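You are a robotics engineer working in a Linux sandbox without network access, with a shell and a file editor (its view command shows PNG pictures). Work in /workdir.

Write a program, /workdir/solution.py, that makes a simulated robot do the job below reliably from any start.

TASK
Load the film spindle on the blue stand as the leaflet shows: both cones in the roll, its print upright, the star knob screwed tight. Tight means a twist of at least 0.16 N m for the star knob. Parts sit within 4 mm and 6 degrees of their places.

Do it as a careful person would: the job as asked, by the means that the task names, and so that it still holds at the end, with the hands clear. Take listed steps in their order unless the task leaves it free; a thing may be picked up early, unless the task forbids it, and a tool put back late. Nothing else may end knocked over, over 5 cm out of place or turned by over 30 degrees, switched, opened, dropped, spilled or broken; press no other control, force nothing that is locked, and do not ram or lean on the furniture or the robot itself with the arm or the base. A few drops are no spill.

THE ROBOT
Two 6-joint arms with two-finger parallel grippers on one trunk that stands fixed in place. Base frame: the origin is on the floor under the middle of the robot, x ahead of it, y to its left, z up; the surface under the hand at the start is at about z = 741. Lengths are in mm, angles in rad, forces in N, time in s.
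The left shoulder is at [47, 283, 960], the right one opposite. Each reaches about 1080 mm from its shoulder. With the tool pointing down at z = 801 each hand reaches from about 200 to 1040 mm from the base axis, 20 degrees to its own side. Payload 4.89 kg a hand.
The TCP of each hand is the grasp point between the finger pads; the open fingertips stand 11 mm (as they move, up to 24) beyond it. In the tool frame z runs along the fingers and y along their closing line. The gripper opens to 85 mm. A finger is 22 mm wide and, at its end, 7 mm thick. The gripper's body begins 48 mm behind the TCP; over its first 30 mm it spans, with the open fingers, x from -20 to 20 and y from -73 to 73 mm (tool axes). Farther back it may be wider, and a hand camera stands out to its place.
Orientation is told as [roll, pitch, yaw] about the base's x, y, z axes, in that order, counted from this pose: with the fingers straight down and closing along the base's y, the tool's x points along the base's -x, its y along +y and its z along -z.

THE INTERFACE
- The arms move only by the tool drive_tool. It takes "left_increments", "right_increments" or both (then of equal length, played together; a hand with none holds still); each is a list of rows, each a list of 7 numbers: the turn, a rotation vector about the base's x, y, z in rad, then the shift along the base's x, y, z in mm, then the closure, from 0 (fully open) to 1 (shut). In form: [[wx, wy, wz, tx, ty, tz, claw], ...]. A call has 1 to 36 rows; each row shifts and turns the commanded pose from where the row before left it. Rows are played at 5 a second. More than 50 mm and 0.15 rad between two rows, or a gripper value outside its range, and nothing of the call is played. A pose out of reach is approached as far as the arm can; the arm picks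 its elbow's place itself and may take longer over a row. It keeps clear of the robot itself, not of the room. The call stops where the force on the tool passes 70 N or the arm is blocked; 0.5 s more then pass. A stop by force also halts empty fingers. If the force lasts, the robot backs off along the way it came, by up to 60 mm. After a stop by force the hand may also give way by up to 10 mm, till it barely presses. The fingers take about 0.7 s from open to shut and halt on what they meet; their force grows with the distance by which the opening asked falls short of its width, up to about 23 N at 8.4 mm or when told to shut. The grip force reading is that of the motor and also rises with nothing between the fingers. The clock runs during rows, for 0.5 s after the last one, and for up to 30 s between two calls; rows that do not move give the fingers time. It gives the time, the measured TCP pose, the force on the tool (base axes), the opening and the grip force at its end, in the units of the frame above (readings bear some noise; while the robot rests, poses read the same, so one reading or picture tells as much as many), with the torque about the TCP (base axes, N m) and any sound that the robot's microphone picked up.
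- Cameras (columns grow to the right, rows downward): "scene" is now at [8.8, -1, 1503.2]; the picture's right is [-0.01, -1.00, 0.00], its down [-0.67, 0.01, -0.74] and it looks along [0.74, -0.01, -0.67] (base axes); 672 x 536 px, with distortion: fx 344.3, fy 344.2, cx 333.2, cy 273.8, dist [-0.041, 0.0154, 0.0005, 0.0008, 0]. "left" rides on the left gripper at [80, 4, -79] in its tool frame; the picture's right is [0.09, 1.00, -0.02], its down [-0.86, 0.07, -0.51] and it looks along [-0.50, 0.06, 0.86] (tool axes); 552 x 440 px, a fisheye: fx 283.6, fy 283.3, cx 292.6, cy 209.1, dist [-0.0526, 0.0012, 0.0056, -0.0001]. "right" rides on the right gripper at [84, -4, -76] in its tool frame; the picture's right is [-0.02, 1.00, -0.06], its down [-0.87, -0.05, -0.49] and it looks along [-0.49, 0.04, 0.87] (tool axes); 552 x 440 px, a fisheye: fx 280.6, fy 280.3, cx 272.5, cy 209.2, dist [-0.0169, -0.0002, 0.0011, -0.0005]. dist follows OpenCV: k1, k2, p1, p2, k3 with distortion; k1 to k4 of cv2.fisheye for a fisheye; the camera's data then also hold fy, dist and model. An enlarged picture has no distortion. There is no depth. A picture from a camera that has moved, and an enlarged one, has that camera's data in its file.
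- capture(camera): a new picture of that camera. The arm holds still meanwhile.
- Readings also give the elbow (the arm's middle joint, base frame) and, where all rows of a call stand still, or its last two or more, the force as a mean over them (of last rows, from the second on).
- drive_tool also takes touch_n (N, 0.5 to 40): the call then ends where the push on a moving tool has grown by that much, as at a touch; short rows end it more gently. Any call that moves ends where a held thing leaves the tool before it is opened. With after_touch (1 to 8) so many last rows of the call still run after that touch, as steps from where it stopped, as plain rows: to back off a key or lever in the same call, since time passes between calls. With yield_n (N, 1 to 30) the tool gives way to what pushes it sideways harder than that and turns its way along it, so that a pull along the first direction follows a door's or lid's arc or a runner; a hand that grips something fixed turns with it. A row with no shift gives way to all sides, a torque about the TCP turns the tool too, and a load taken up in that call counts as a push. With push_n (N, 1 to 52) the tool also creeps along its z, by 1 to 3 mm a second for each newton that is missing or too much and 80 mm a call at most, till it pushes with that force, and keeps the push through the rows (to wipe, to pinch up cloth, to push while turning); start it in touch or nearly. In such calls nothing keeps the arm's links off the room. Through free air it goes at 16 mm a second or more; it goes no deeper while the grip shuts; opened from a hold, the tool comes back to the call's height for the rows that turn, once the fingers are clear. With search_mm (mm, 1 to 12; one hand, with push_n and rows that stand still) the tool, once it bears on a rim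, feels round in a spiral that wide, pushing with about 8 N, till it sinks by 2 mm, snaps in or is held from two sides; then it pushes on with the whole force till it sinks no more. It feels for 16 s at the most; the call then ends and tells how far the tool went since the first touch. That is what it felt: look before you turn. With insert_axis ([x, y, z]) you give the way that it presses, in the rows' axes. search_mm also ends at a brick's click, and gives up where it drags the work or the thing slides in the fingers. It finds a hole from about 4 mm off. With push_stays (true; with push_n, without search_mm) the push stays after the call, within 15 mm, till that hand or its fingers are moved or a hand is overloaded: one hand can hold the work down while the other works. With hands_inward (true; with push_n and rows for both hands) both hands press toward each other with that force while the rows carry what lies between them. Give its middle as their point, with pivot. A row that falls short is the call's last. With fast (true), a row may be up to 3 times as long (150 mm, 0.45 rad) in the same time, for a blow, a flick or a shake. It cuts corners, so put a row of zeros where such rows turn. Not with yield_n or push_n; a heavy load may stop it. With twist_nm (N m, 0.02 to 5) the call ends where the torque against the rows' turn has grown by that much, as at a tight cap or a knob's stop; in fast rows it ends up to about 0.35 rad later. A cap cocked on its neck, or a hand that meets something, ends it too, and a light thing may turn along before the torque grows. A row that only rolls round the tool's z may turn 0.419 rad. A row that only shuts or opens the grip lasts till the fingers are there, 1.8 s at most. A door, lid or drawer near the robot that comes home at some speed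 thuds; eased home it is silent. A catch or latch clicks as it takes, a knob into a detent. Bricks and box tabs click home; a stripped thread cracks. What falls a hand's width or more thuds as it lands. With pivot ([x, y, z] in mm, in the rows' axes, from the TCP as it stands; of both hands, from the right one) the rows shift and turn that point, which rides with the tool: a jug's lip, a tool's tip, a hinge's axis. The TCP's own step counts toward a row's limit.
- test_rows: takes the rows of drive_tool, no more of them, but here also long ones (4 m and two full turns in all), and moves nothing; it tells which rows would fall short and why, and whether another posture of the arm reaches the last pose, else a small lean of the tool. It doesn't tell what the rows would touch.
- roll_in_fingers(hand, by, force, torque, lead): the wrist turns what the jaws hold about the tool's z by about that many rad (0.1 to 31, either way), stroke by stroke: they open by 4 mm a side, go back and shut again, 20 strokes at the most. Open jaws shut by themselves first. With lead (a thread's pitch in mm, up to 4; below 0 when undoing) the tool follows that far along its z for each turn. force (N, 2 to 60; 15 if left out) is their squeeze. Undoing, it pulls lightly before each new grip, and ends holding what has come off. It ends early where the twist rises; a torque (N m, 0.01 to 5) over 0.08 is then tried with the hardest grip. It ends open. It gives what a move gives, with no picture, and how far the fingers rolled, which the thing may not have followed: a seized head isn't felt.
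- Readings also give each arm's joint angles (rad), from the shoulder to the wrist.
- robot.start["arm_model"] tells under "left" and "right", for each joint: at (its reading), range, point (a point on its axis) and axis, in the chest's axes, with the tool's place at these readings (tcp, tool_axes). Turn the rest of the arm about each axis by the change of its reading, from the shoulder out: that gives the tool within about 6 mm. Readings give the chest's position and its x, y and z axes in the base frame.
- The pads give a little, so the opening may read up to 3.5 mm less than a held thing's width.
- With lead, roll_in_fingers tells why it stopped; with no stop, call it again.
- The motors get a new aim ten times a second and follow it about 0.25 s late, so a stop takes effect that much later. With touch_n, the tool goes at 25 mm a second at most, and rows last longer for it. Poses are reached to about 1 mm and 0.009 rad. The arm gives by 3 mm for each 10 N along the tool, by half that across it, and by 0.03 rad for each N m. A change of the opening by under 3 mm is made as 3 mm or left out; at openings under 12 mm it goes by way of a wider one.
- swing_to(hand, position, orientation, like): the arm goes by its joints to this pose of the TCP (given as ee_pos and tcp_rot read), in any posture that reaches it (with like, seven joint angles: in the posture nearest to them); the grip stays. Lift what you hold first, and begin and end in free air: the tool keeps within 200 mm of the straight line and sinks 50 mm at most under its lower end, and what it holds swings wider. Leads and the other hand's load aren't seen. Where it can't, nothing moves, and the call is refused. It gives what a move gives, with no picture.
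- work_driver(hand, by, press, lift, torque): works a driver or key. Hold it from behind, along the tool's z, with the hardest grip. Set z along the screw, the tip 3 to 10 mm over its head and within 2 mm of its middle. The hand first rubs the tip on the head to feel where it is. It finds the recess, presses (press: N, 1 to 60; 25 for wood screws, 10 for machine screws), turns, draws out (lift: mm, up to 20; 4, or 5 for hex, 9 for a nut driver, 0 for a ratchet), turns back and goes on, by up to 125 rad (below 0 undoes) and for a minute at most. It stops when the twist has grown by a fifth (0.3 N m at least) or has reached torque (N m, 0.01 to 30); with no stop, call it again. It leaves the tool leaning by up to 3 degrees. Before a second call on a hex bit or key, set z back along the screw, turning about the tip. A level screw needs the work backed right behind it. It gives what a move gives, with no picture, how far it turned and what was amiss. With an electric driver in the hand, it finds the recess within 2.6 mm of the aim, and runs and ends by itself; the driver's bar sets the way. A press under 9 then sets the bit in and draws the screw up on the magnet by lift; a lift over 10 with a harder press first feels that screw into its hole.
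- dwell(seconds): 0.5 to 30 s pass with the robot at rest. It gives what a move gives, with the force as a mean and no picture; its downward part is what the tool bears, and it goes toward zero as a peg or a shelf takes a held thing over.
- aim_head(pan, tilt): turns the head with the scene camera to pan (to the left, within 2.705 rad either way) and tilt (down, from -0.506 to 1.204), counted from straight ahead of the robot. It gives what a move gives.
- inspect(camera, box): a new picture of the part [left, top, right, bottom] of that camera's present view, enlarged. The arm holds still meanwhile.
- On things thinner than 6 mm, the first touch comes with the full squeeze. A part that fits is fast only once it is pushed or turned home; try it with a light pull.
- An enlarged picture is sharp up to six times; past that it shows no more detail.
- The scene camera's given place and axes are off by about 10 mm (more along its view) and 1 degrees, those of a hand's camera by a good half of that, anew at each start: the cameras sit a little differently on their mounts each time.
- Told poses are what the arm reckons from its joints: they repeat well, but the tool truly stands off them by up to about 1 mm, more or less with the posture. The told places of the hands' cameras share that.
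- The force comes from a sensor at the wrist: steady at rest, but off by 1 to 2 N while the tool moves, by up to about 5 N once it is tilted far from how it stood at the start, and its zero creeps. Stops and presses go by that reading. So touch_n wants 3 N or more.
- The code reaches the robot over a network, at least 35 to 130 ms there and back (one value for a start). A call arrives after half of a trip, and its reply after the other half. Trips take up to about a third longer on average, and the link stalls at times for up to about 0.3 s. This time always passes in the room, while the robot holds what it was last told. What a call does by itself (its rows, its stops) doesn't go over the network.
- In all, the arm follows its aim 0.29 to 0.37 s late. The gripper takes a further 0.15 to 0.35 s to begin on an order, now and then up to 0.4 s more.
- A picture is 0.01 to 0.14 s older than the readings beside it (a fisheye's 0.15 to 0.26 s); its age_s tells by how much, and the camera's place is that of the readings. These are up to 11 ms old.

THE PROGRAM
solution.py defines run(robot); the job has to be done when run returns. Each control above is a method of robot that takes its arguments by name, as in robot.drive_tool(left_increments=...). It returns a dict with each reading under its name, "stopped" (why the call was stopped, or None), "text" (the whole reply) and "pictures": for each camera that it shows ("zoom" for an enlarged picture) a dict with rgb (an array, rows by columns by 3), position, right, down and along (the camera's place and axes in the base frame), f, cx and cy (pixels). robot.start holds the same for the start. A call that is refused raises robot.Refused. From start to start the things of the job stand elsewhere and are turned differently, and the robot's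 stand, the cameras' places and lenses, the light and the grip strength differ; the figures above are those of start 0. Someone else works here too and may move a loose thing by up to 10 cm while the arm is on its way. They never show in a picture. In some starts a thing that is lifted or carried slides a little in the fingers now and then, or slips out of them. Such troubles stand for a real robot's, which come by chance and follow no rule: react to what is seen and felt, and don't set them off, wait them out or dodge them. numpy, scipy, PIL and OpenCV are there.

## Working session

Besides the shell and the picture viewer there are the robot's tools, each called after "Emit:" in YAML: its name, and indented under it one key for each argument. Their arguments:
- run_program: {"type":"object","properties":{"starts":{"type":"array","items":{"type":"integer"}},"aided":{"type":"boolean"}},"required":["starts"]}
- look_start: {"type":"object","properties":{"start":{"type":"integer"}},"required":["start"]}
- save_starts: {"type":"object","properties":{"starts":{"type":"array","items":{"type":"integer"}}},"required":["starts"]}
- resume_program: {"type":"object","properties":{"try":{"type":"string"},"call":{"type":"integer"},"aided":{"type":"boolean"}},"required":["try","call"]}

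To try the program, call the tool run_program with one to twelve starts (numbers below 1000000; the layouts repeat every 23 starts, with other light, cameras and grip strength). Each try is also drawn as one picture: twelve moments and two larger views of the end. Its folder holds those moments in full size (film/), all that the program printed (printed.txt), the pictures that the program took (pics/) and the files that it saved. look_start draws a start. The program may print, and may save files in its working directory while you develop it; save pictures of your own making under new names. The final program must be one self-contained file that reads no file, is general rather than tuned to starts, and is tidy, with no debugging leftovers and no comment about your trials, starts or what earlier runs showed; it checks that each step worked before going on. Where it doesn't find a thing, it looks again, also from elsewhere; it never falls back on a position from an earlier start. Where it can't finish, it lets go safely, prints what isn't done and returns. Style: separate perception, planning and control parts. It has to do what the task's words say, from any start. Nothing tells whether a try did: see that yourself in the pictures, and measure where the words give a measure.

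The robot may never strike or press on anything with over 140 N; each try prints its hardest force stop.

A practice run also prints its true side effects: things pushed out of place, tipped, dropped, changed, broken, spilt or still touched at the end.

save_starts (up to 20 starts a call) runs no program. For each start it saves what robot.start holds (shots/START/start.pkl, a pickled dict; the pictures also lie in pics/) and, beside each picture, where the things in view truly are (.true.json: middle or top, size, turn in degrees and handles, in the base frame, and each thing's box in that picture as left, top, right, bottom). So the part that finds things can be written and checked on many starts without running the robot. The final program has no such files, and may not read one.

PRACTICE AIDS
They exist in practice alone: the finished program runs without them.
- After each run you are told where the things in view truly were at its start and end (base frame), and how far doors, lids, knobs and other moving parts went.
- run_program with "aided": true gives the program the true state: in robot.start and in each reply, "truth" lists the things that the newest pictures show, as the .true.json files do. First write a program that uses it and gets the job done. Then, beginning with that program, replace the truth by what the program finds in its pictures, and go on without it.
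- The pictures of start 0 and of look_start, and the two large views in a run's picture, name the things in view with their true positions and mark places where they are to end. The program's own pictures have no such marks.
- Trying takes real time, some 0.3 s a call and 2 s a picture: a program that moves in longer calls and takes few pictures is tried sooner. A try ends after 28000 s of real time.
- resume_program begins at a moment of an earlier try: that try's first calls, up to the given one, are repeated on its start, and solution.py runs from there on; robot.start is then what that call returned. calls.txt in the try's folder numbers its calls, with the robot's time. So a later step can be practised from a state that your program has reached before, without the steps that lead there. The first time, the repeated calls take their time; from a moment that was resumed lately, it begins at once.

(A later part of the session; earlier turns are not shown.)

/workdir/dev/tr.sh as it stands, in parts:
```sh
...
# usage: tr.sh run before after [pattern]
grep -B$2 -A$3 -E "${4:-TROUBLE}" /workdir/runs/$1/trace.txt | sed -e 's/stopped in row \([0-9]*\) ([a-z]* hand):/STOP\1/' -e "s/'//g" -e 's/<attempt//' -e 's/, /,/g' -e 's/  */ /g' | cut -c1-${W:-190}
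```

```bash
cd /workdir && for s in 6 7 9 11; do echo == $s; grep -E "PLAN|STRAY|TROUBLE" runs/025_start$s/trace.txt | sed -e 's/  */ /g' -e 's/sup 0.00 //' | cut -c1-230 | awk '/FORCED|slipped/{f=1} f' | head -${N:-22}; done
```

```text
== 6
[89] TROUBLE FORCED DROP spindle
[115] STRAY [21, 22] [1226.2 -419.8 752.9] spindle sup 0.20 at [1202.1 -558.3 749.4] slope 88.5>89 yaw -142.2 | err [ 492.1 -705. 1.1] tilt 92 dyaw -3.2
[123] STRAY [21, 22, 23] [1226.2 -419.8 752.9] spindle sup 0.19 at [1215. -356.7 747. ] slope 89.2>-94 yaw -39.5 | err [ 496.5 -707.8 -2.6] tilt 92 dyaw 9.5
[147] STRAY [24, 25] [711.4 251.8 752.9] spindle~ sup 0.39 at [635.4 181.7 747.1] slope 88.3>41 yaw 145.3 | err [ 0.2 0.2 -0.9] tilt 92 dyaw 14.3
[156] STRAY [24, 25, 26] [711.4 251.8 752.9] spindle~ sup 0.38 at [633.4 184.5 741.6] slope 86.6>40 yaw 64.7 | err [-0.5 1.3 -3.3] tilt 92 dyaw 23.7
[176] STRAY [27, 28] [1172.1 -305.9 752.9] spindle~ sup 0.28 at [1203.8 -307.2 750.7] slope 80.9>176 yaw 179.0 | err [ 391.1 -549.2 15.7] tilt 92 dyaw -42.0
[184] STRAY [27, 28, 29] [1172.1 -305.9 752.9] spindle~ sup 0.31 at [1011.9 -294.2 743.3] slope 73.0>-4 yaw -6.6 | err [ 397.6 -549.8 22.1] tilt 92 dyaw 42.4
[202] STRAY [31, 32] [1013.6 -56.9 752.9] spindle~ sup 0.33 at [1014.3 -260.6 752.1] slope 89.4>89 yaw 138.0 | err [ 303.3 -407.3 2.2] tilt 92 dyaw 7.0
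[210] STRAY [31, 32, 33] [1013.6 -56.9 752.9] spindle sup 0.33 at [1022.5 -205.7 746.1] slope 89.2>91 yaw -140.4 | err [ 309.2 -352.5 -3.4] tilt 92 dyaw -1.4
[226] STRAY [34, 35] [1223.1 -394.7 752.9] spindle~ sup 0.23 at [1202.9 -462.5 751.4] slope 89.6>86 yaw 117.1 | err [ 497.3 -609.5 1.1] tilt 92 dyaw -13.9
[234] STRAY [34, 35, 36] [1223.1 -394.7 752.9] spindle~ sup 0.36 at [1214.9 -298. 743.6] slope 88.3>180 yaw -90.0 | err [ 400.7 -546.3 -4.4] tilt 92 dyaw -41.0
[254] STRAY [38, 39] [1012. -67. 752.9] spindle~ sup 0.33 at [1019.5 -5.2 749.6] slope 88.5>-91 yaw 23.8 | err [ 305. -356.4 1.3] tilt 92 dyaw -17.2
[263] STRAY [38, 39, 40] [1012. -67. 752.9] spindle sup 0.36 at [1023. -216.1 745.8] slope 88.7>91 yaw -49.9 | err [ 309.1 -362.9 -2.9] tilt 92 dyaw -0.9
[285] STRAY [41, 42] [700.7 239.4 752.9] spindle~ sup 0.40 at [635.2 181.7 747.8] slope 88.5>41 yaw -122.1 | err [ 0.2 0. -0.6] tilt 92 dyaw 16.9
[294] STRAY [41, 42, 43] [700.7 239.4 752.9] spindle~ sup 0.36 at [631.1 183.3 742.7] slope 86.4>40 yaw 44.1 | err [-2.7 -0.1 -2. ] tilt 92 dyaw 3.1
[318] STRAY [45, 46] [1011.4 -47.7 752.9] spindle sup 0.30 at [1021.4 -196.1 747.6] slope 89.9>90 yaw 128.6 | err [ 309.9 -342.8 -3.2] tilt 92 dyaw -2.4
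[326] STRAY [45, 46, 47] [1011.4 -47.7 752.9] spindle sup 0.37 at [1021.2 -213.7 747.3] slope 89.3>90 yaw 135.5 | err [ 308.4 -360.4 -2.5] tilt 92 dyaw 4.5
[343] STRAY [48, 49] [723.1 -92.3 766.2] spindle sup 0.31 at [1028. -222.5 742.7] slope 62.4>-179 yaw 93.2 | err [ 225.4 -473.8 39.1] tilt 92 dyaw -37.8
[351] STRAY [48, 49, 50] [723.1 -92.3 766.2] spindle sup 0.20 at [659.2 26.2 742.3] slope 76.6>11 yaw 92.3 | err [ 44.9 -204. 15.1] tilt 92 dyaw -38.7
[375] STRAY [52, 53] [1243.1 344.3 752.9] spindle~ sup 0.23 at [1248.4 266. 751.8] slope 88.5>89 yaw -144.5 | err [537.7 119.2 3.4] tilt 92 dyaw -5.5
[384] STRAY [52, 53, 54] [1243.1 344.3 752.9] spindle sup 0.20 at [1260. 473.2 750.6] slope 86.6>-98 yaw 47.4 | err [534.5 123. 5.6] tilt 92 dyaw 6.4
[405] STRAY [55, 56] [1012.1 -38.3 752.9] spindle~ sup 0.29 at [1021.7 -161.1 746.1] slope 88.7>90 yaw -30.0 | err [ 310.1 -307.8 -2.5] tilt 92 dyaw 19.0
== 7
[88] TROUBLE FORCED DROP spindle
[118] STRAY [21, 22] [939.5 -25.6 751.1] spindle~ sup 0.68 at [1034.1 -84.9 745.6] slope 88.4>149 yaw 115.8 | err [ 0.4 0.9 -0.6] tilt 92 dyaw -35.2
[118] PLAN fitting 22 spindle~ sup 0.68 at [1034.1 -84.9 745.6] slope 88.4>149 yaw 115.8 None
[118] PLAN detour 22 spindle~ sup 0.68 at [1034.1 -84.9 745.6] slope 88.4>149 yaw 115.8 -> 12.8 left spindle~ lean -42 az -31 spot 1 to spindle~ at [748. 500.9 751. ] slope 90.0>-90 yaw -0.0 az 90
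[181] STRAY [26, 27] [747.9 399.5 748.8] spindle~ sup 0.48 at [748.1 502.5 746.6] slope 88.6>-90 yaw 140.0 | err [1.4 0.6 0. ] tilt 92 dyaw -43.0
[190] STRAY [26, 27, 28] [747.9 399.5 748.8] spindle~ sup 0.47 at [748.1 502.4 746.6] slope 88.6>-90 yaw -130.2 | err [1.4 0.5 0.1] tilt 92 dyaw -43.2
[190] PLAN fitting 28 spindle~ sup 0.47 at [748.1 502.4 746.6] slope 88.6>-90 yaw -130.2 -> 2.1 left spindle lean 42 az 90 spot 0 to spindle at [802.9 -68.7 748.3] slope 0.0>0 yaw -7.1 az -47
[261] STRAY [36, 37] [767.3 -48.9 764.6] spindle~ sup 0.55 at [686.4 20.6 741.8] slope 76.5>-38 yaw -99.0 | err [ 0.2 0.9 -1.2] tilt 103 dyaw -41.0
[270] STRAY [36, 37, 38] [767.3 -48.9 764.6] spindle~ sup 0.52 at [686.5 20.4 741.9] slope 76.5>-38 yaw -96.8 | err [ 0.2 0.6 -0.9] tilt 103 dyaw -38.8
[270] PLAN fitting 38 spindle~ sup 0.52 at [686.5 20.4 741.9] slope 76.5>-38 yaw -96.8 -> 8.3 right spindle lean 42 az 127 spot 1 to spindle at [802.9 -68.7 748.3] slope 0.0>0 yaw -7.1 az 9
[325] PLAN fitting 44 brass pulley sup 0.78 at [ 766.3 -207.3 739.3] slope 0.0>166 -> 0.9 right brass pulley lean 42 az 45 spot 0 to brass pulley at [802.9 -68.7 771.1] slope 0.0>0 az 30
[354] TROUBLE FORCED DROP brass pulley
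[385] STRAY [51, 52] [ 709.6 -244.9 744.9] brass pulley sup 0.93 at [ 710.6 -244.8 739. ] slope 0.7>-180 | err [ 0.6 1.2 -0.4] tilt 0 
[385] PLAN fitting 52 brass pulley sup 0.93 at [ 710.6 -244.8 739. ] slope 0.7>-180 -> 1.2 right brass pulley lean 42 az 0 spot 0 to brass pulley at [802.9 -68.7 771.1] slope 0.0>0 az 15
[429] PLAN fitting 57 side plate~ sup 0.74 at [722.6 180.1 739.3] slope 0.3>179 -> 0.8 left side plate~ lean 42 az -15 spot 0 to side plate~ at [802.9 -68.7 782.6] slope 0.0>0 az -15
[456] TROUBLE FORCED DROP lower plate
[484] STRAY [64, 65] [743.8 178.8 757.7] side plate~ sup 0.67 at [749.5 180.5 739.4] slope 0.2>-141 | err [ 1.5 0.4 -0.2] tilt 0 
[484] PLAN fitting 65 side plate~ sup 0.67 at [749.5 180.5 739.4] slope 0.2>-141 -> 0.8 left side plate~ lean 42 az -15 spot 0 to side plate~ at [802.9 -68.7 782.6] slope 0.0>0 az -15
[525] PLAN fitting 70 film roll sup 0.80 at [ 915.3 -262.3 739.3] slope 0.1>-132 -> 0.8 right film roll lean 42 az 0 spot 1 to film roll at [802.9 -68.7 796. ] slope 0.0>0 az 0
[570] PLAN fitting 76 side plate sup 0.79 at [ 721.4 -404.9 739.3] slope 0.2>172 -> 0.2 right side plate lean 0 az 0 spot 0 to side plate at [802.9 -68.7 895.4] slope 0.0>0 az 15
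[608] PLAN fitting 82 red disc sup 0.95 at [892.1 195.2 739.3] slope 0.0>-78 -> 0.4 left red disc lean 20 az -15 spot 0 to red disc at [802.9 -68.7 932.2] slope 0.0>0 az -15
[645] PLAN fitting 88 star knob sup 0.94 at [ 631.6 -220.7 739.3] slope 0.0>-81 yaw 9.5 -> 0.1 right star knob lean 0 az 15 spot 0 to star knob at [802.9 -68.7 939.8] slope 0.0>0 yaw -7.1 az 15
== 9
[91] TROUBLE FORCED DROP spindle
[122] STRAY [21, 22] [868. 188.4 750. ] spindle~ sup 0.46 at [953.8 214. 742.6] slope 79.8>-164 yaw -118.3 | err [-0.1 -0.2 -0.1] tilt 100 dyaw 34.7
[131] STRAY [21, 22, 23] [868. 188.4 750. ] spindle~ sup 0.47 at [953.7 214.1 742.5] slope 79.8>-164 yaw -29.1 | err [-0.1 -0.2 -0.2] tilt 100 dyaw 33.9
[131] PLAN fitting 23 spindle~ sup 0.47 at [953.7 214.1 742.5] slope 79.8>-164 yaw -29.1 None
[131] PLAN detour 23 spindle~ sup 0.47 at [953.7 214.1 742.5] slope 79.8>-164 yaw -29.1 -> 6.9 left spindle~ lean -42 az 16 spot 0 to spindle~ at [749.5 240. 750. ] slope 90.0>-180 yaw -180.0 az 0
[194] STRAY [27, 28] [647.1 240.5 748.7] spindle~ sup 0.53 at [749.2 244.7 744.1] slope 87.9>178 yaw 113.2 | err [-0.1 -1.1 -0.2] tilt 92 dyaw 41.2
[204] STRAY [27, 28, 29] [647.1 240.5 748.7] spindle~ sup 0.53 at [749.2 244.7 744.2] slope 88.0>178 yaw -79.9 | err [-0.1 -1.1 -0.1] tilt 92 dyaw 28.1
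[204] PLAN fitting 29 spindle~ sup 0.53 at [749.2 244.7 744.2] slope 88.0>178 yaw -79.9 -> 3.2 left spindle lean 42 az -2 spot 1 to spindle at [823.2 -56.7 746.7] slope 0.0>0 yaw 40.3 az -38
[256] PLAN fitting 35 brass pulley sup 0.73 at [ 762.2 -207.8 737.7] slope 0.0>158 -> 2.6 left brass pulley lean 42 az -45 spot 0 to brass pulley at [823.2 -56.7 769.6] slope 0.0>0 az -30
[306] PLAN fitting 41 side plate~ sup 0.75 at [802.2 334.8 737.7] slope 0.4>-163 -> 0.8 left side plate~ lean 42 az 0 spot 0 to side plate~ at [823.2 -56.7 781.1] slope 0.0>0 az -15
[333] TROUBLE FORCED DROP lower plate
[361] STRAY [48, 49] [702.7 265.7 756.2] side plate~ sup 0.61 at [706.2 266.4 738. ] slope 0.5>-47 | err [ 0.3 0.3 -0.5] tilt 0 
[361] PLAN fitting 49 side plate~ sup 0.61 at [706.2 266.4 738. ] slope 0.5>-47 -> 0.8 left side plate~ lean 42 az -15 spot 0 to side plate~ at [823.2 -56.7 781.1] slope 0.0>0 az -15
[404] PLAN fitting 54 film roll sup 0.93 at [ 936.8 -255.2 737.7] slope 0.2>-138 -> 0.8 right film roll lean 42 az 0 spot 1 to film roll at [823.2 -56.7 794.6] slope 0.0>0 az 0
[430] TROUBLE FORCED DROP film roll
[456] STRAY [61, 62] [ 920.7 -288.1 799.2] film roll sup 0.63 at [ 919.6 -287.3 736.9] slope 0.4>47 | err [-0.1 -0. -2.1] tilt 0 
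[456] PLAN fitting 62 film roll sup 0.63 at [ 919.6 -287.3 736.9] slope 0.4>47 -> 0.8 right film roll lean 42 az 0 spot 1 to film roll at [823.2 -56.7 794.6] slope 0.0>0 az 0
[474] TROUBLE the film roll slipped out of the fingers
[500] STRAY [68, 69] [ 894.7 -307.4 799.1] film roll sup 0.68 at [ 894. -306.3 736.6] slope 0.5>-78 | err [ 0.2 0.2 -2.4] tilt 0 
[500] PLAN fitting 69 film roll sup 0.68 at [ 894. -306.3 736.6] slope 0.5>-78 -> 0.8 right film roll lean 42 az 0 spot 1 to film roll at [823.2 -56.7 794.6] slope 0.0>0 az 0
[546] PLAN fitting 74 side plate sup 0.80 at [ 726.9 -328. 737.7] slope 0.3>-174 -> 0.4 right side plate lean 20 az 0 spot 0 to side plate at [823.2 -56.7 894.6] slope 0.0>0 az 15
[584] PLAN fitting 80 red disc sup 0.89 at [847.4 107.1 737.7] slope 0.0>-135 -> 0.6 left red disc lean 20 az -45 spot 0 to red disc at [823.2 -56.7 931.6] slope 0.0>0 az -30
== 11
[87] TROUBLE FORCED DROP spindle
[117] STRAY [21, 22] [864.8 204.5 762.1] spindle~ sup 0.68 at [975.7 198.7 751.4] slope 88.2>177 yaw -175.6 | err [ 0.1 -0.5 -0.2] tilt 92 dyaw 7.4
[117] PLAN fitting 22 spindle~ sup 0.68 at [975.7 198.7 751.4] slope 88.2>177 yaw -175.6 None
[117] PLAN detour 22 spindle~ sup 0.68 at [975.7 198.7 751.4] slope 88.2>177 yaw -175.6 -> 19.5 left spindle lean 90 az -18 spot 1 to spindle at [695.4 93.5 759.1] slope 90.0>120 yaw -0.0 az 120
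[177] STRAY [26, 27] [642.4 185.1 757.4] spindle~ sup 0.43 at [589.4 277.9 750.9] slope 88.0>-60 yaw 113.2 | err [-0.2 0.4 -0.4] tilt 92 dyaw -6.8
[186] STRAY [26, 27, 28] [642.4 185.1 757.4] spindle~ sup 0.47 at [589.4 277.9 750.8] slope 88.0>-60 yaw -67.3 | err [-0.1 0.5 -0.6] tilt 92 dyaw -7.3
[186] PLAN fitting 28 spindle~ sup 0.47 at [589.4 277.9 750.8] slope 88.0>-60 yaw -67.3 -> 5.6 left spindle lean 42 az 120 spot 1 to spindle at [806.9 113.1 755.6] slope 0.0>0 yaw 6.0 az -1
[271] PLAN fitting 35 brass pulley sup 0.80 at [652.3 305. 746.3] slope 0.0>-144 -> 0.8 left brass pulley lean 42 az 0 spot 0 to brass pulley at [806.9 113.1 779.3] slope 0.0>0 az 0
[319] PLAN fitting 41 side plate~ sup 0.72 at [697.9 495.9 746.3] slope 0.3>-131 -> 0.8 left side plate~ lean 42 az 15 spot 0 to side plate~ at [806.9 113.1 791.2] slope 0.0>0 az 0
[345] TROUBLE FORCED DROP lower plate
[373] STRAY [48, 49] [585. 467.7 766.3] side plate sup 0.66 at [583.7 461.7 745.5] slope 0.4>15 | err [-0.1 -0.3 -0.4] tilt 180 
[373] PLAN fitting 49 side plate sup 0.66 at [583.7 461.7 745.5] slope 0.4>15 None
[373] PLAN detour 49 side plate sup 0.66 at [583.7 461.7 745.5] slope 0.4>15 -> 6.5 left side plate lean 42 az 30 spot 0 to side plate at [632.8 170. 817.9] slope 105.0>60 az 60
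[427] STRAY [53, 54] [631.7 191.8 766.2] side plate~ sup 0.68 at [634. 189.9 745.4] slope 0.3>-17 | err [ 0.1 -0.1 -0.5] tilt 0 
[427] PLAN fitting 54 side plate~ sup 0.68 at [634. 189.9 745.4] slope 0.3>-17 -> 0.7 left side plate~ lean 42 az -15 spot 0 to side plate~ at [806.9 113.1 791.2] slope 0.0>0 az -15
[471] PLAN fitting 59 film roll sup 0.89 at [ 962.3 -136.8 746.3] slope 0.2>-70 -> 0.8 right film roll lean 42 az 15 spot 1 to film roll at [806.9 113.1 805.2] slope 0.0>0 az 15
[518] PLAN fitting 65 side plate sup 0.80 at [ 747.7 -266. 746.3] slope 0.1>-113 -> 0.6 right side plate lean 20 az 15 spot 0 to side plate at [806.9 113.1 908.4] slope 0.0>0 az 30
[559] PLAN fitting 71 red disc sup 0.93 at [ 622.6 -125.6 746.3] slope 0.0>160 -> 0.1 left red disc lean 0 az -30 spot 0 to red disc at [806.9 113.1 946.6] slope 0.0>0 az -15
[585] TROUBLE FORCED DROP red disc
[610] STRAY [78, 79] [653.7 -55.2 750.3] red disc sup 0.81 at [659.6 -54.2 745.7] slope 0.2>-42 
[610] PLAN fitting 79 red disc sup 0.81 at [659.6 -54.2 745.7] slope 0.2>-42 -> 0.1 left red disc lean 0 az -15 spot 0 to red disc at [806.9 113.1 946.6] slope 0.0>0 az -15
[651] PLAN fitting 84 star knob sup 0.95 at [720.6 -57.1 746.3] slope 0.0>170 yaw 16.8 -> 0.1 left star knob lean 0 az -15 spot 0 to star knob at [806.9 113.1 954.4] slope 0.0>0 yaw 6.0 az -15
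```

View /workdir/runs/025_start6/film.png

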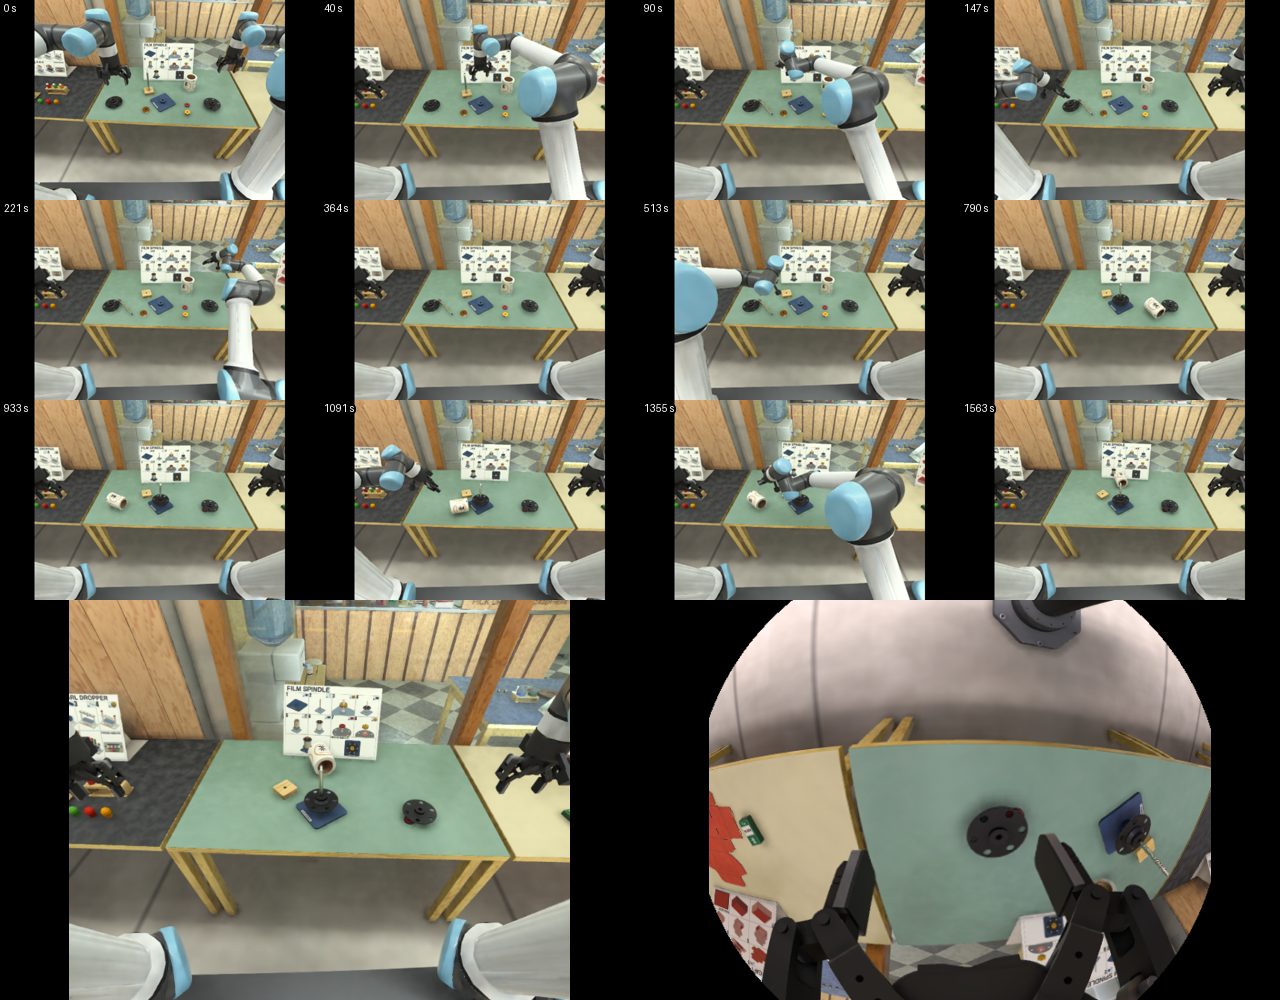

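```bash
cd /workdir && cat > dev/ev.sh <<'EOF'
#!/bin/bash
# usage: ev.sh run t0 t1 [pattern]
awk -v a=$2 -v b=$3 '{t=substr($1,2,length($1)-2)+0} t>=a&&t<=b' /workdir/runs/$1/trace.txt | grep -E "${4:-PLAN|STRAY|TROUBLE}" | sed -e 's/stopped in row \([0-9]*\) ([a-z]* hand):/STOP\1/' -e "s/'//g" -e 's/, /,/g' -e 's/  */ /g' -e 's/sup 0.00 //' -e 's/\[ /[/g' -e 's/film roll/roll/g;s/star knob/knob/g;s/side plate/plate/g;s/brass pulley/pulley/g' | cut -c1-${W:-200}
EOF
chmod +x dev/ev.sh; dev/ev.sh 025_start6 740 1600; echo; dev/ev.sh 025_start7 196 240 .
```

```text
[747] PLAN fitting 99 roll sup 0.60 at [909.3 -248.4 741.7] slope 0.4>-111 -> 0.8 right roll lean 42 az 15 spot 1 to roll at [734.5 -22.4 798. ] slope 0.0>0 az 15
[776] TROUBLE FORCED DROP roll
[803] STRAY [106,107] [665.4 -266.1 791. ] roll sup 0.94 at [704.2 -233.7 790.7] slope 89.9>-149 
[803] PLAN fitting 107 roll sup 0.94 at [704.2 -233.7 790.7] slope 89.9>-149 -> 3.3 left roll lean 42 az -134 spot 1 to roll at [734.5 -22.4 798. ] slope 0.0>0 az -45
[882] STRAY [118,119] [983.1 -306.8 802.2] roll~ sup 0.77 at [972.2 -314.5 741.7] slope 0.3>-8 
[882] PLAN fitting 119 roll~ sup 0.77 at [972.2 -314.5 741.7] slope 0.3>-8 None
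[882] PLAN detour 119 roll~ sup 0.77 at [972.2 -314.5 741.7] slope 0.3>-8 -> 9.0 right roll~ lean -42 az -105 spot 1 to roll~ at [779.3 349.3 791.1] slope 90.0>-135 az 45
[943] STRAY [123,124] [736. 306.5 799.8] roll sup 0.72 at [705.3 254.8 789.1] slope 89.9>61 
[943] PLAN fitting 124 roll sup 0.72 at [705.3 254.8 789.1] slope 89.9>61 -> 1.6 left roll lean 42 az 61 spot 0 to roll at [734.5 -22.4 798. ] slope 0.0>0 az 0
[1022] STRAY [135,136] [910.8 38.8 791. ] roll sup 0.69 at [907.5 25.2 789.7] slope 89.9>16 
[1022] PLAN fitting 136 roll sup 0.69 at [907.5 25.2 789.7] slope 89.9>16 None
[1022] PLAN detour 136 roll sup 0.69 at [907.5 25.2 789.7] slope 89.9>16 -> 16.3 left roll~ lean 42 az -104 spot 0 to roll~ at [645.4 102.9 791.1] slope 90.0>60 az 60
[1082] STRAY [140,141] [675.2 156.1 817.4] roll~ sup 0.71 at [697.1 74.8 787.3] slope 89.9>102 
[1082] PLAN fitting 141 roll~ sup 0.71 at [697.1 74.8 787.3] slope 89.9>102 -> 7.2 left roll lean 42 az -63 spot 1 to roll at [734.5 -22.4 798. ] slope 0.0>0 az -45
[1160] STRAY [152,153] [916.5 -175.4 791. ] roll~ sup 0.87 at [981.9 -244.4 790.2] slope 89.9>124 
[1160] PLAN fitting 153 roll~ sup 0.87 at [981.9 -244.4 790.2] slope 89.9>124 None
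[1160] PLAN detour 153 roll~ sup 0.87 at [981.9 -244.4 790.2] slope 89.9>124 -> 12.1 left roll~ lean -42 az -56 spot 0 to roll~ at [736. 367.3 791.1] slope 90.0>-90 az 90
[1225] STRAY [157,158] [735.1 306.7 790.3] roll~ sup 0.71 at [753.6 366.5 788. ] slope 89.8>-103 
[1225] PLAN fitting 158 roll~ sup 0.71 at [753.6 366.5 788. ] slope 89.8>-103 -> 1.7 left roll lean 42 az 77 spot 0 to roll at [734.5 -22.4 798. ] slope 0.0>0 az 0
[1302] STRAY [169,170] [1158.8 -378.3 791. ] roll sup 0.17 at [1224.6 -564. 788.9] slope 84.7>93 
[1316] STRAY [171,172] [931.9 -48.1 791. ] roll~ sup 0.81 at [1067.3 -0.9 789.8] slope 90.0>-161 
[1316] PLAN fitting 172 roll~ sup 0.81 at [1067.3 -0.9 789.8] slope 90.0>-161 None
[1316] PLAN detour 172 roll~ sup 0.81 at [1067.3 -0.9 789.8] slope 90.0>-161 -> 7.0 right roll~ lean -42 az 19 spot 1 to roll~ at [779.3 349.3 791.1] slope 90.0>-135 az 45
[1372] STRAY [176,177] [736.5 305.1 784.3] roll sup 0.78 at [702.8 265.6 790.1] slope 89.8>46 
[1372] PLAN fitting 177 roll sup 0.78 at [702.8 265.6 790.1] slope 89.8>46 -> 3.0 left roll lean 42 az 31 spot 0 to roll at [734.5 -22.4 798. ] slope 0.0>0 az 0
[1447] STRAY [188,189] [734. 431.9 791. ] roll sup 0.84 at [723.9 431.2 790.2] slope 89.8>34 
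[1447] PLAN fitting 189 roll sup 0.84 at [723.9 431.2 790.2] slope 89.8>34 None
[1447] PLAN detour 189 roll sup 0.84 at [723.9 431.2 790.2] slope 89.8>34 -> 9.4 left roll~ lean -42 az 34 spot 0 to roll~ at [736. 367.3 791.1] slope 90.0>-90 az 90
[1500] STRAY [193,194] [736.9 306. 791.1] roll~ sup 0.71 at [747.9 377.6 788.8] slope 89.9>-95 
[1500] PLAN fitting 194 roll~ sup 0.71 at [747.9 377.6 788.8] slope 89.9>-95 -> 1.8 left roll lean 42 az 85 spot 0 to roll at [734.5 -22.4 798. ] slope 0.0>0 az 0
[1559] TROUBLE the roll could not be fitted

[202] mv take<fetch l 2 p [651.2,383.0,938.7] r [0.0,-0.525,0.164] F [1.4,1.1,-0.5] Tz -0.07 w 35.3 
[208] mv travel<take l 29 p [747.1,482.6,815.4] r [0.001,0.866,1.576] F [2.6,2.1,0.2] Tz -0.32 w 35.3 
[208] fit 29 measure_loose<take spindle~ sup 0.29 at [748.5 502.5 746.6] slope 88.5>-90 yaw -130.2 | err [1. 0.6 0.2] tilt 92 dyaw -43.2 d [0.4 0.1 -0.1]
[210] mv take<fetch l 3 p [748.5,465.8,796.6] r [0.014,0.864,1.578] F [2.8,2.2,0.7] Tz -0.33 w 35.3 
[212] mv take<fetch l 10 {touch_n: 4} p [748.6,436.2,767.4] r [0.014,0.864,1.576] F [2.8,2.0,0.0] Tz -0.34 w 35.3 
[214] mv take<fetch l 3 p [748.7,436.4,767.5] r [0.012,0.855,1.576] F [3.2,1.8,0.2] Tz -0.32 w 13.2 
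[222] mv travel<start_on l 36 p [792.6,-55.9,962.6] r [0.003,-0.726,-0.824] F [2.3,1.7,-2.2] Tz -0.28 w 12.7 
[224] mv travel<start_on l 4 p [792.3,-55.8,924.3] r [0.003,-0.726,-0.824] F [2.7,2.0,-2.2] Tz -0.33 w 12.7 
[224] fit 30 measure_load<start_on spindle sup 0.02 at [804.6 -68.9 785.1] slope 0.6>-56 yaw -7.5 | err [-9.7 11.2 -3. ] tilt 34 dyaw 0.5 d [0.4 -0.8 0.3]
[224] fit 30 measure_load<start_on spindle sup 0.04 at [808.3 -78.3 789.6] slope 2.9>106 yaw -8.0 | err [-8.1 7.6 1.4] tilt 34 dyaw 0.0 d [4.1 -10.2 4.8]
[224] fit 30 measure_axis<start_on stand sup 0.61 at [804.5 -69.2 740.7] slope 0.2>174 yaw -7.0 | err [1.5 -0.2 1.1] tilt 0 dyaw 0.0 d [0.3 -0.5 0.1]
[225] mv start_on<put_on l 3 p [791.3,-54.9,913.6] r [-0.004,-0.741,-0.818] F [3.0,2.0,-1.9] Tz -0.35 w 12.7 
[225] fit 31 measure_load<start_on spindle at [808.8 -72. 775.8] slope 1.8>148 yaw -7.8 | err [-7.9 10.7 -2.4] tilt 35 dyaw -0.8 d [4.6 -2.8 1.4]
[225] fit 31 measure_load<start_on spindle sup 0.04 at [808.5 -74.7 777.6] slope 2.0>124 yaw -7.5 | err [-7.5 9.3 -0.6] tilt 35 dyaw -0.5 d [4.4 -5.5 3.2]
[225] fit 31 measure_axis<start_on stand sup 0.72 at [804.8 -69.3 740.3] slope 0.3>145 yaw -7.0 | err [1.7 -0.3 0.7] tilt 0 dyaw -0.0 d [0.5 -0.6 -0.2]
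[226] mv start_on<put_on l 3 p [791.3,-55.3,913.3] r [0.003,-0.742,-0.806] F [2.8,2.0,-2.0] Tz -0.34 w 12.7 
[230] mv start_on<put_on l 15 {touch_n: 3.5} p [791.5,-55.7,899.4] r [0.002,-0.742,-0.806] F [2.9,2.1,-2.3] Tz -0.35 w 12.7 
[232] mv slide_home<put_on l 4 {touch_n: 6} p [791.6,-55.5,885.0] r [0.002,-0.742,-0.806] F [2.6,2.1,-1.8] Tz -0.32 w 12.7 
[233] mv let_go<put_on l 2 p [791.6,-55.5,885.0] r [0.002,-0.742,-0.806] F [2.7,1.9,0.3] Tz -0.32 w 28.3 thud
[235] mv let_go<put_on l 8 p [791.2,-55.2,999.8] r [0.002,-0.742,-0.806] F [2.7,2.1,-0.3] Tz -0.35 w 28.3 
[237] mv let_go<put_on l 2 p [791.2,-55.2,999.8] r [0.002,-0.742,-0.806] F [2.5,2.1,-0.4] Tz -0.34 w 85.2 
[239] mv travel<face l 7 p [790.8,-62.7,873.0] r [0.002,-0.614,-0.435] F [2.4,1.6,-0.1] Tz -0.21 w 85.2 
[239] fit 32 measure_fitted<inspect spindle sup 0.20 at [804.3 -68.5 748.8] slope 1.3>-121 yaw -7.1 | err [38.1 -28.5 84.6] tilt 103 dyaw -39.1 d [0. 0.2 -0.6]
[239] fit 32 measure_fitted<inspect spindle sup 0.17 at [803.9 -69.2 755. ] slope 1.3>-125 yaw -7.1 | err [37.6 -29.1 90.8] tilt 103 dyaw -39.1 d [-0.4 -0.5 -1.4]
```

```bash
cd /workdir && dev/ev.sh 025_start6 950 1000 . | cut -c1-170; grep "measure_load" runs/025_start6/trace.txt | grep roll | awk '{print $1,$8,$(NF-5),$(NF-4),$(NF-3)}' | tr '\n' ';' | cut -c1-1500
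```

```text
[951] mv take<fetch l 2 p [670.5,380.5,990.1] r [-0.003,-0.526,-0.843] F [0.7,-1.3,0.5] Tz 0.0 w 42.5 
[957] mv travel<take l 27 p [750.2,420.0,854.5] r [0.002,0.836,1.061] F [-0.5,0.2,0.4] Tz 0.06 w 42.5 
[957] fit 125 measure_loose<take roll sup 0.91 at [705.4 255.4 790.9] slope 90.5>61 d [0. 0.6 1.8]
[958] mv take<fetch l 3 p [744.5,407.9,834.8] r [0.007,0.848,1.065] F [-0.4,0.5,0.1] Tz 0.07 w 42.5 
[961] mv take<fetch l 10 {touch_n: 4} p [729.1,381.7,805.3] r [-0.002,0.846,1.067] F [-0.2,0.1,0.5] Tz 0.03 w 42.5 
[963] mv take<fetch l 3 p [728.9,381.7,804.9] r [0.003,0.846,1.067] F [-0.7,0.6,0.2] Tz -0.09 w 19.6 
[970] mv travel<start_on l 28 p [720.9,19.8,1095.0] r [-0.009,-0.737,0.0] F [0.6,-0.5,-4.5] Tz 0.01 w 18.0 
[970] fit 126 measure_load<start_on roll sup 0.14 at [734.5 -21.7 974.2] slope 0.7>52 d [-1.5 -0.3 0.6]
[970] fit 126 measure_load<start_on roll sup 0.22 at [739.8 -21.5 984.9] slope 3.7>172 d [3.8 -0. 11.3]
[971] mv start_on<put_on l 3 p [720.4,18.8,1085.0] r [-0.002,-0.731,-0.005] F [0.0,-0.9,-3.9] Tz 0.06 w 18.0 
[972] mv start_on<put_on l 3 p [721.2,19.2,1085.5] r [-0.002,-0.731,-0.005] F [0.2,-1.1,-4.1] Tz 0.06 w 18.0 
[975] mv start_on<put_on l 7 {touch_n: 3.5} p [721.6,18.4,1068.4] r [-0.002,-0.731,-0.005] F [0.4,-0.9,-3.7] Tz 0.06 w 18.0 
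[977] mv slide_home<put_on l 32 {touch_n: 6} p [721.7,19.0,1032.3] r [-0.002,-0.737,0.002] F [2.0,-1.3,-3.8] Tz 0.11 w 18.0 STOP10 the 
[978] mv slide_home<put_on l 3 p [721.4,19.2,1035.4] r [0.003,-0.733,-0.009] F [1.2,-0.9,-4.5] Tz 0.04 w 18.0 
[978] fit 127 measure_load<slide_home roll sup 0.17 at [734.2 -22.1 916. ] slope 0.7>27 d [-1.8 -1.1 2.5]
[978] fit 127 measure_load<slide_home roll sup 0.30 at [744.4 -21.8 927.8] slope 5.2>177 d [8.4 -0.9 14.2]
[980] mv slide_home<put_on l 3 p [722.9,18.4,1038.3] r [0.005,-0.649,-0.005] F [4.2,-1.5,-2.7] Tz 0.17 w 18.0 
[981] mv slide_home<put_on l 29 {touch_n: 8} p [723.6,17.8,1034.3] r [-0.005,-0.656,0.0] F [3.9,-1.3,-2.1] Tz 0.14 w 18.0 STOP4 the 
[983] mv slide_home<put_on l 3 p [722.9,18.6,1037.2] r [0.001,-0.647,-0.001] F [4.7,-1.5,-2.1] Tz 0.14 w 18.0 
[983] fit 128 measure_load<slide_home roll sup 0.15 at [734.2 -23.3 931.1] slope 1.1>34 d [-2.6 -0.9 3. ]
[983] fit 128 measure_load<slide_home roll sup 0.22 at [737.8 -24.2 932.5] slope 1.7>144 d [1. -1.8 4.4]
[984] mv slide_home<put_on l 3 p [721.6,18.9,1037.8] r [0.009,-0.649,-0.007] F [4.8,-2.2,-1.9] Tz 0.19 w 18.0 
[986] mv slide_home<put_on l 29 {touch_n: 10} p [722.6,18.4,1033.5] r [-0.002,-0.656,0.0] F [4.4,-1.8,-2.5] Tz 0.15 w 18.0 STOP4 the 
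[987] mv slide_home<put_on l 3 p [721.9,19.0,1036.4] r [0.011,-0.646,-0.007] F [4.8,-2.1,-2.3] Tz 0.2 w 18.0 
[987] fit 129 measure_load<slide_home roll sup 0.21 at [734.8 -20.5 926.7] slope 0.5>-132 d [-0.9 0.6 -0.3]
[987] fit 129 measure_load<slide_home roll sup 0.25 at [738.9 -19. 929.2] slope 3.2>-155 d [3.1 2.1 2.3]
[988] mv slide_home<put_on l 3 p [722.0,19.0,1036.4] r [0.009,-0.647,-0.006] F [4.9,-2.2,-2.6] Tz 0.21 w 18.0 
[990] mv slide_home<put_on l 28 {touch_n: 12} p [724.3,18.6,1028.4] r [-0.016,-0.663,0.019] F [3.8,-1.9,-2.8] Tz 0.15 w 18.0 STOP5 the 
[991] mv slide_home<put_on l 3 p [724.1,18.4,1031.3] r [-0.011,-0.668,0.017] F [2.7,-1.9,-3.0] Tz 0.16 w 18.0 
[991] fit 130 measure_load<slide_home roll sup 0.13 at [740.2 -23.5 924.8] slope 1.5>138 d [-0.6 -0. 1.9]
[991] fit 130 measure_load<slide_home roll sup 0.18 at [740.9 -23.6 927.4] slope 2.8>157 d [0.1 -0.1 4.5]
[993] mv slide_home<put_on l 3 p [721.7,19.5,1033.4] r [0.0,-0.649,0.009] F [5.1,-2.1,-2.1] Tz 0.2 w 18.0 
[994] mv slide_home<put_on l 3 {touch_n: 5} p [722.2,19.5,1033.0] r [-0.003,-0.655,0.014] F [3.9,-1.7,-2.8] Tz 0.15 w 18.0 STOP3 the 
[996] mv let_go<put_on l 2 p [721.3,19.6,1033.2] r [-0.004,-0.656,0.014] F [0.2,-1.7,-0.2] Tz 0.09 w 33.7 
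[997] mv let_go<put_on l 2 p [721.2,19.5,1033.2] r [-0.004,-0.656,0.014] F [0.3,-1.4,-0.2] Tz 0.06 w 33.7 
[999] mv let_go<put_on l 2 p [721.2,19.5,1033.2] r [-0.004,-0.656,0.014] F [0.3,-1.5,-0.4] Tz 0.07 w 85.1 
[834] 0.12 slope 0.6>-53 d;[834] 0.08 slope 1.9>-39 d;[841] 0.12 slope 0.5>-121 d;[841] 0.10 6.8>132 d [;[845] 0.11 slope 0.9>-58 d;[845] 0.11 5.8>135 d [;[850] 0.13 slope 0.7>-63 d;[850] 0.03 slope 3.6>-53 d;[854] 0.07 0.9>173 d [-0.4;[854] 0.02 slope 1.9>-63 d;[970] 0.14 slope 0.7>52 d;[970] 0.22 3.7>172 d [;[978] 0.17 slope 0.7>27 d;[978] 0.30 5.2>177 d [;[983] 0.15 1.1>34 d [-2.6;[983] 0.22 1.7>144 d [;[987] 0.21 slope 0.5>-132 d;[987] 0.25 slope 3.2>-155 d;[991] 0.13 slope 1.5>138 d;[991] 0.18 2.8>157 d [;[1107] 0.13 0.4>-112 d [;[1107] 0.09 slope 0.6>-38 d;[1116] 0.15 slope 1.1>-34 d;[1116] 0.16 slope 1.5>-28 d;[1120] 0.15 slope 0.9>-5 d;[1120] 0.17 slope 0.9>-2 d;[1125] 0.11 slope 0.4>-45 d;[1125] 0.03 slope 3.3>-49 d;[1129] 0.09 slope 1.4>174 d;[1129] 0.08 slope 2.5>-70 d;[1252] 0.17 slope 0.3>-88 d;[1252] 0.17 1.6>-143 d [;[1261] 0.15 slope 0.6>74 d;[1261] 0.16 0.5>148 d [;[1265] 0.12 1.2>42 d [-1.4;[1265] 0.26 5.9>175 d [;[1270] 0.16 0.4>65 d [-0.6;[1270] 0.17 slope 0.4>-176 d;[1274] 0.18 1.0>47 d [-0.4;[1274] 0.14 slope 0.8>13 d;[1397] 0.12 slope 0.5>30 d;[1397] 0.12 1.7>179 d [;[1404] 0.16 slope 0.7>57 d;[1404] 0.20 3.4>177 d [;[1409] 0.13 slope 0.9>60 d;[1409] 0.18 3.9>177 d [;[1413] 0.14 slope 0.6>85 d;[1413] 0.21 5.2>-179 d [;[1417] 0.12 slope 0.9>104 d;[1417] 0.18 d [ 3.8;[1526] 0.17 slope 0.5>-159 d;[1526] 0.21 1.9>-175 d [;[1534] 0.14 slope 1.1>21 d;[1534] 0.17 1.9>169 d [;[1538] 0.10 slope 0.9>23 d;[1538] 0.13 slope 0.5>-176 d;[1542] 0.10 slope 0.6>21 d;[15
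```

```bash
cd /workdir && dev/ev.sh 025_start7 640 800; echo; dev/ev.sh 025_start9 600 1150 | head -24
```

```text
[645] PLAN fitting 88 knob sup 0.94 at [631.6 -220.7 739.3] slope 0.0>-81 yaw 9.5 -> 0.1 right knob lean 0 az 15 spot 0 to knob at [802.9 -68.7 939.8] slope 0.0>0 yaw -7.1 az 15
[672] TROUBLE FORCED DROP knob
[700] STRAY [95,96] [655.4 -239.6 749.7] knob sup 0.89 at [644.3 -238.8 744.9] slope 38.6>4 yaw 102.2 | err [-0.3 0.7 -0. ] tilt 39 dyaw 6.2
[700] PLAN fitting 96 knob sup 0.89 at [644.3 -238.8 744.9] slope 38.6>4 yaw 102.2 -> 0.5 right knob lean 20 az 4 spot 0 to knob at [802.9 -68.7 939.8] slope 0.0>0 yaw -7.1 az 15
[716] TROUBLE the knob slipped out of the fingers
[799] TROUBLE the knob is nowhere to be seen

[601] TROUBLE the red disc slipped out of the fingers
[627] STRAY [87,88] [845.1 99.1 741.4] red disc sup 0.72 at [845.7 98.8 738.2] slope 0.8>-49 | err [-0.3 -0.3 -1. ] tilt 0 
[627] PLAN fitting 88 red disc sup 0.72 at [845.7 98.8 738.2] slope 0.8>-49 -> 0.7 left red disc lean 20 az -60 spot 0 to red disc at [823.2 -56.7 931.6] slope 0.0>0 az -45
[661] PLAN fitting 93 knob sup 0.91 at [690.2 -201.6 737.7] slope 0.0>93 yaw 11.5 -> 0.4 right knob lean 20 az 15 spot 0 to knob at [823.2 -56.7 939.2] slope 0.0>0 yaw 40.3 az 15
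[688] TROUBLE FORCED DROP knob
[732] STRAY [103,104] [1240.5 437.6 748.1] knob~ sup 0.36 at [1234.6 515.3 746.9] slope 34.4>2 yaw 59.7 | err [1613.5 1518.5 746.6] tilt 180 dyaw -19.3
[737] STRAY [103,104,105] [1240.5 437.6 748.1] knob sup 0.38 at [1229.8 514.6 737.4] slope 31.8>3 yaw -81.7 | err [1608.3 1517.9 737.3] tilt 180 dyaw 19.3
[764] STRAY [108,109] [1240.8 507.2 748.1] knob sup 0.41 at [1245.2 515. 739.2] slope 33.7>3 yaw -78.5 | err [1624. 1518.3 738.9] tilt 180 dyaw 22.5
[770] STRAY [108,109,110] [1240.8 507.2 748.1] knob sup 0.38 at [1246.2 516.5 738.7] slope 32.1>3 yaw 72.6 | err [1624.8 1519.8 738.6] tilt 180 dyaw -6.4
[805] TROUBLE the knob is nowhere to be seen
[847] STRAY [122,123] [1240.6 436.6 748.1] knob~ sup 0.39 at [1233.9 514.8 747.3] slope 34.6>3 yaw -134.2 | err [1612.8 1518.1 746.9] tilt 180 dyaw 26.8
[852] STRAY [122,123,124] [1240.6 436.6 748.1] knob sup 0.40 at [1230.3 515.2 737.2] slope 31.8>3 yaw -84.6 | err [1608.8 1518.4 737.1] tilt 180 dyaw 16.4
[880] STRAY [127,128] [1241. 506.9 748.1] knob sup 0.40 at [1230.1 518.1 723.7] slope 32.6>3 yaw -81.7 | err [1608.7 1521.4 723.5] tilt 180 dyaw 19.3
[886] STRAY [127,128,129] [1241. 506.9 748.1] knob sup 0.45 at [1226. 519.6 726.5] slope 32.3>3 yaw -41.8 | err [1604.6 1522.8 726.4] tilt 180 dyaw -0.8
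[886] PLAN fitting 129 knob sup 0.45 at [1226. 519.6 726.5] slope 32.3>3 yaw -41.8 None
[886] PLAN detour 129 knob sup 0.45 at [1226. 519.6 726.5] slope 32.3>3 yaw -41.8 None
[886] TROUBLE no arm can bring the knob to the stand
[912] STRAY [134,135] [1231.6 519.8 735.3] knob sup 0.35 at [1241.1 520.7 741.8] slope 30.4>3 yaw 115.3 | err [1619.4 1524. 741.8] tilt 180 dyaw -23.7
[918] STRAY [134,135,136] [1231.6 519.8 735.3] knob sup 0.42 at [1231.2 517.6 723.4] slope 29.9>3 yaw -65.9 | err [1609.4 1520.8 723.4] tilt 180 dyaw -24.9
[918] PLAN fitting 136 knob sup 0.42 at [1231.2 517.6 723.4] slope 29.9>3 yaw -65.9 None
[918] PLAN detour 136 knob sup 0.42 at [1231.2 517.6 723.4] slope 29.9>3 yaw -65.9 None
[918] TROUBLE no arm can bring the knob to the stand
[945] STRAY [141,142] [1236.4 517.8 732.4] knob sup 0.35 at [1236.3 520.9 733.6] slope 29.6>3 yaw 80.3 | err [1614.5 1524.2 733.7] tilt 180 dyaw 1.3
[951] STRAY [141,142,143] [1236.4 517.8 732.4] knob~ sup 0.36 at [1237.4 522.9 744. ] slope 31.1>3 yaw 74.0 | err [1615.7 1526.2 744. ] tilt 180 dyaw -5.0
```

```bash
cd /workdir && dev/ev.sh 025_start7 702 718 . | cut -c1-190; python3 dev/show.py 025_start6 126 025_start7 30 97 025_start9 129
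```

```text
[706] mv take<fetch r 2 p [587.3,-169.9,939.0] r [0.0,-0.523,-0.792] F [0.9,-1.5,0.8] Tz 0.05 w 63.1 
[709] mv travel<take r 13 p [677.4,-236.7,825.6] r [-0.002,0.326,0.074] F [0.5,0.4,-1.1] Tz 0.0 w 63.1 
[709] fit 97 measure_loose<take knob sup 0.97 at [643.7 -238.7 744.6] slope 38.8>4 yaw 101.6 | err [-0.8 0.8 -0.3] tilt 39 dyaw 5.6 d [-0.6 0.1 -0.2]
[710] mv take<fetch r 3 p [678.7,-236.1,799.0] r [-0.002,0.326,0.074] F [1.3,0.3,-0.6] Tz 0.0 w 63.1 
[713] mv take<fetch r 9 {touch_n: 4} p [658.4,-237.1,768.1] r [-0.001,0.326,0.065] F [1.1,0.6,-0.9] Tz 0.02 w 63.1 
[715] mv take<fetch r 3 p [658.4,-237.6,768.3] r [-0.001,0.326,0.065] F [1.1,0.5,-0.5] Tz 0.02 w 40.8 
[716] mv travel<start_on r 19 p [658.6,-237.7,917.5] r [0.0,0.328,0.064] F [0.9,0.2,-1.7] Tz 0.0 w 15.1 STOP5 the 
[716] TROUBLE the knob slipped out of the fingers
[718] mv let_go<free_hands r 2 p [658.6,-237.6,917.1] r [0.0,0.328,0.064] F [1.3,0.5,-0.8] Tz 0.01 w 31.2 thud,thud
```

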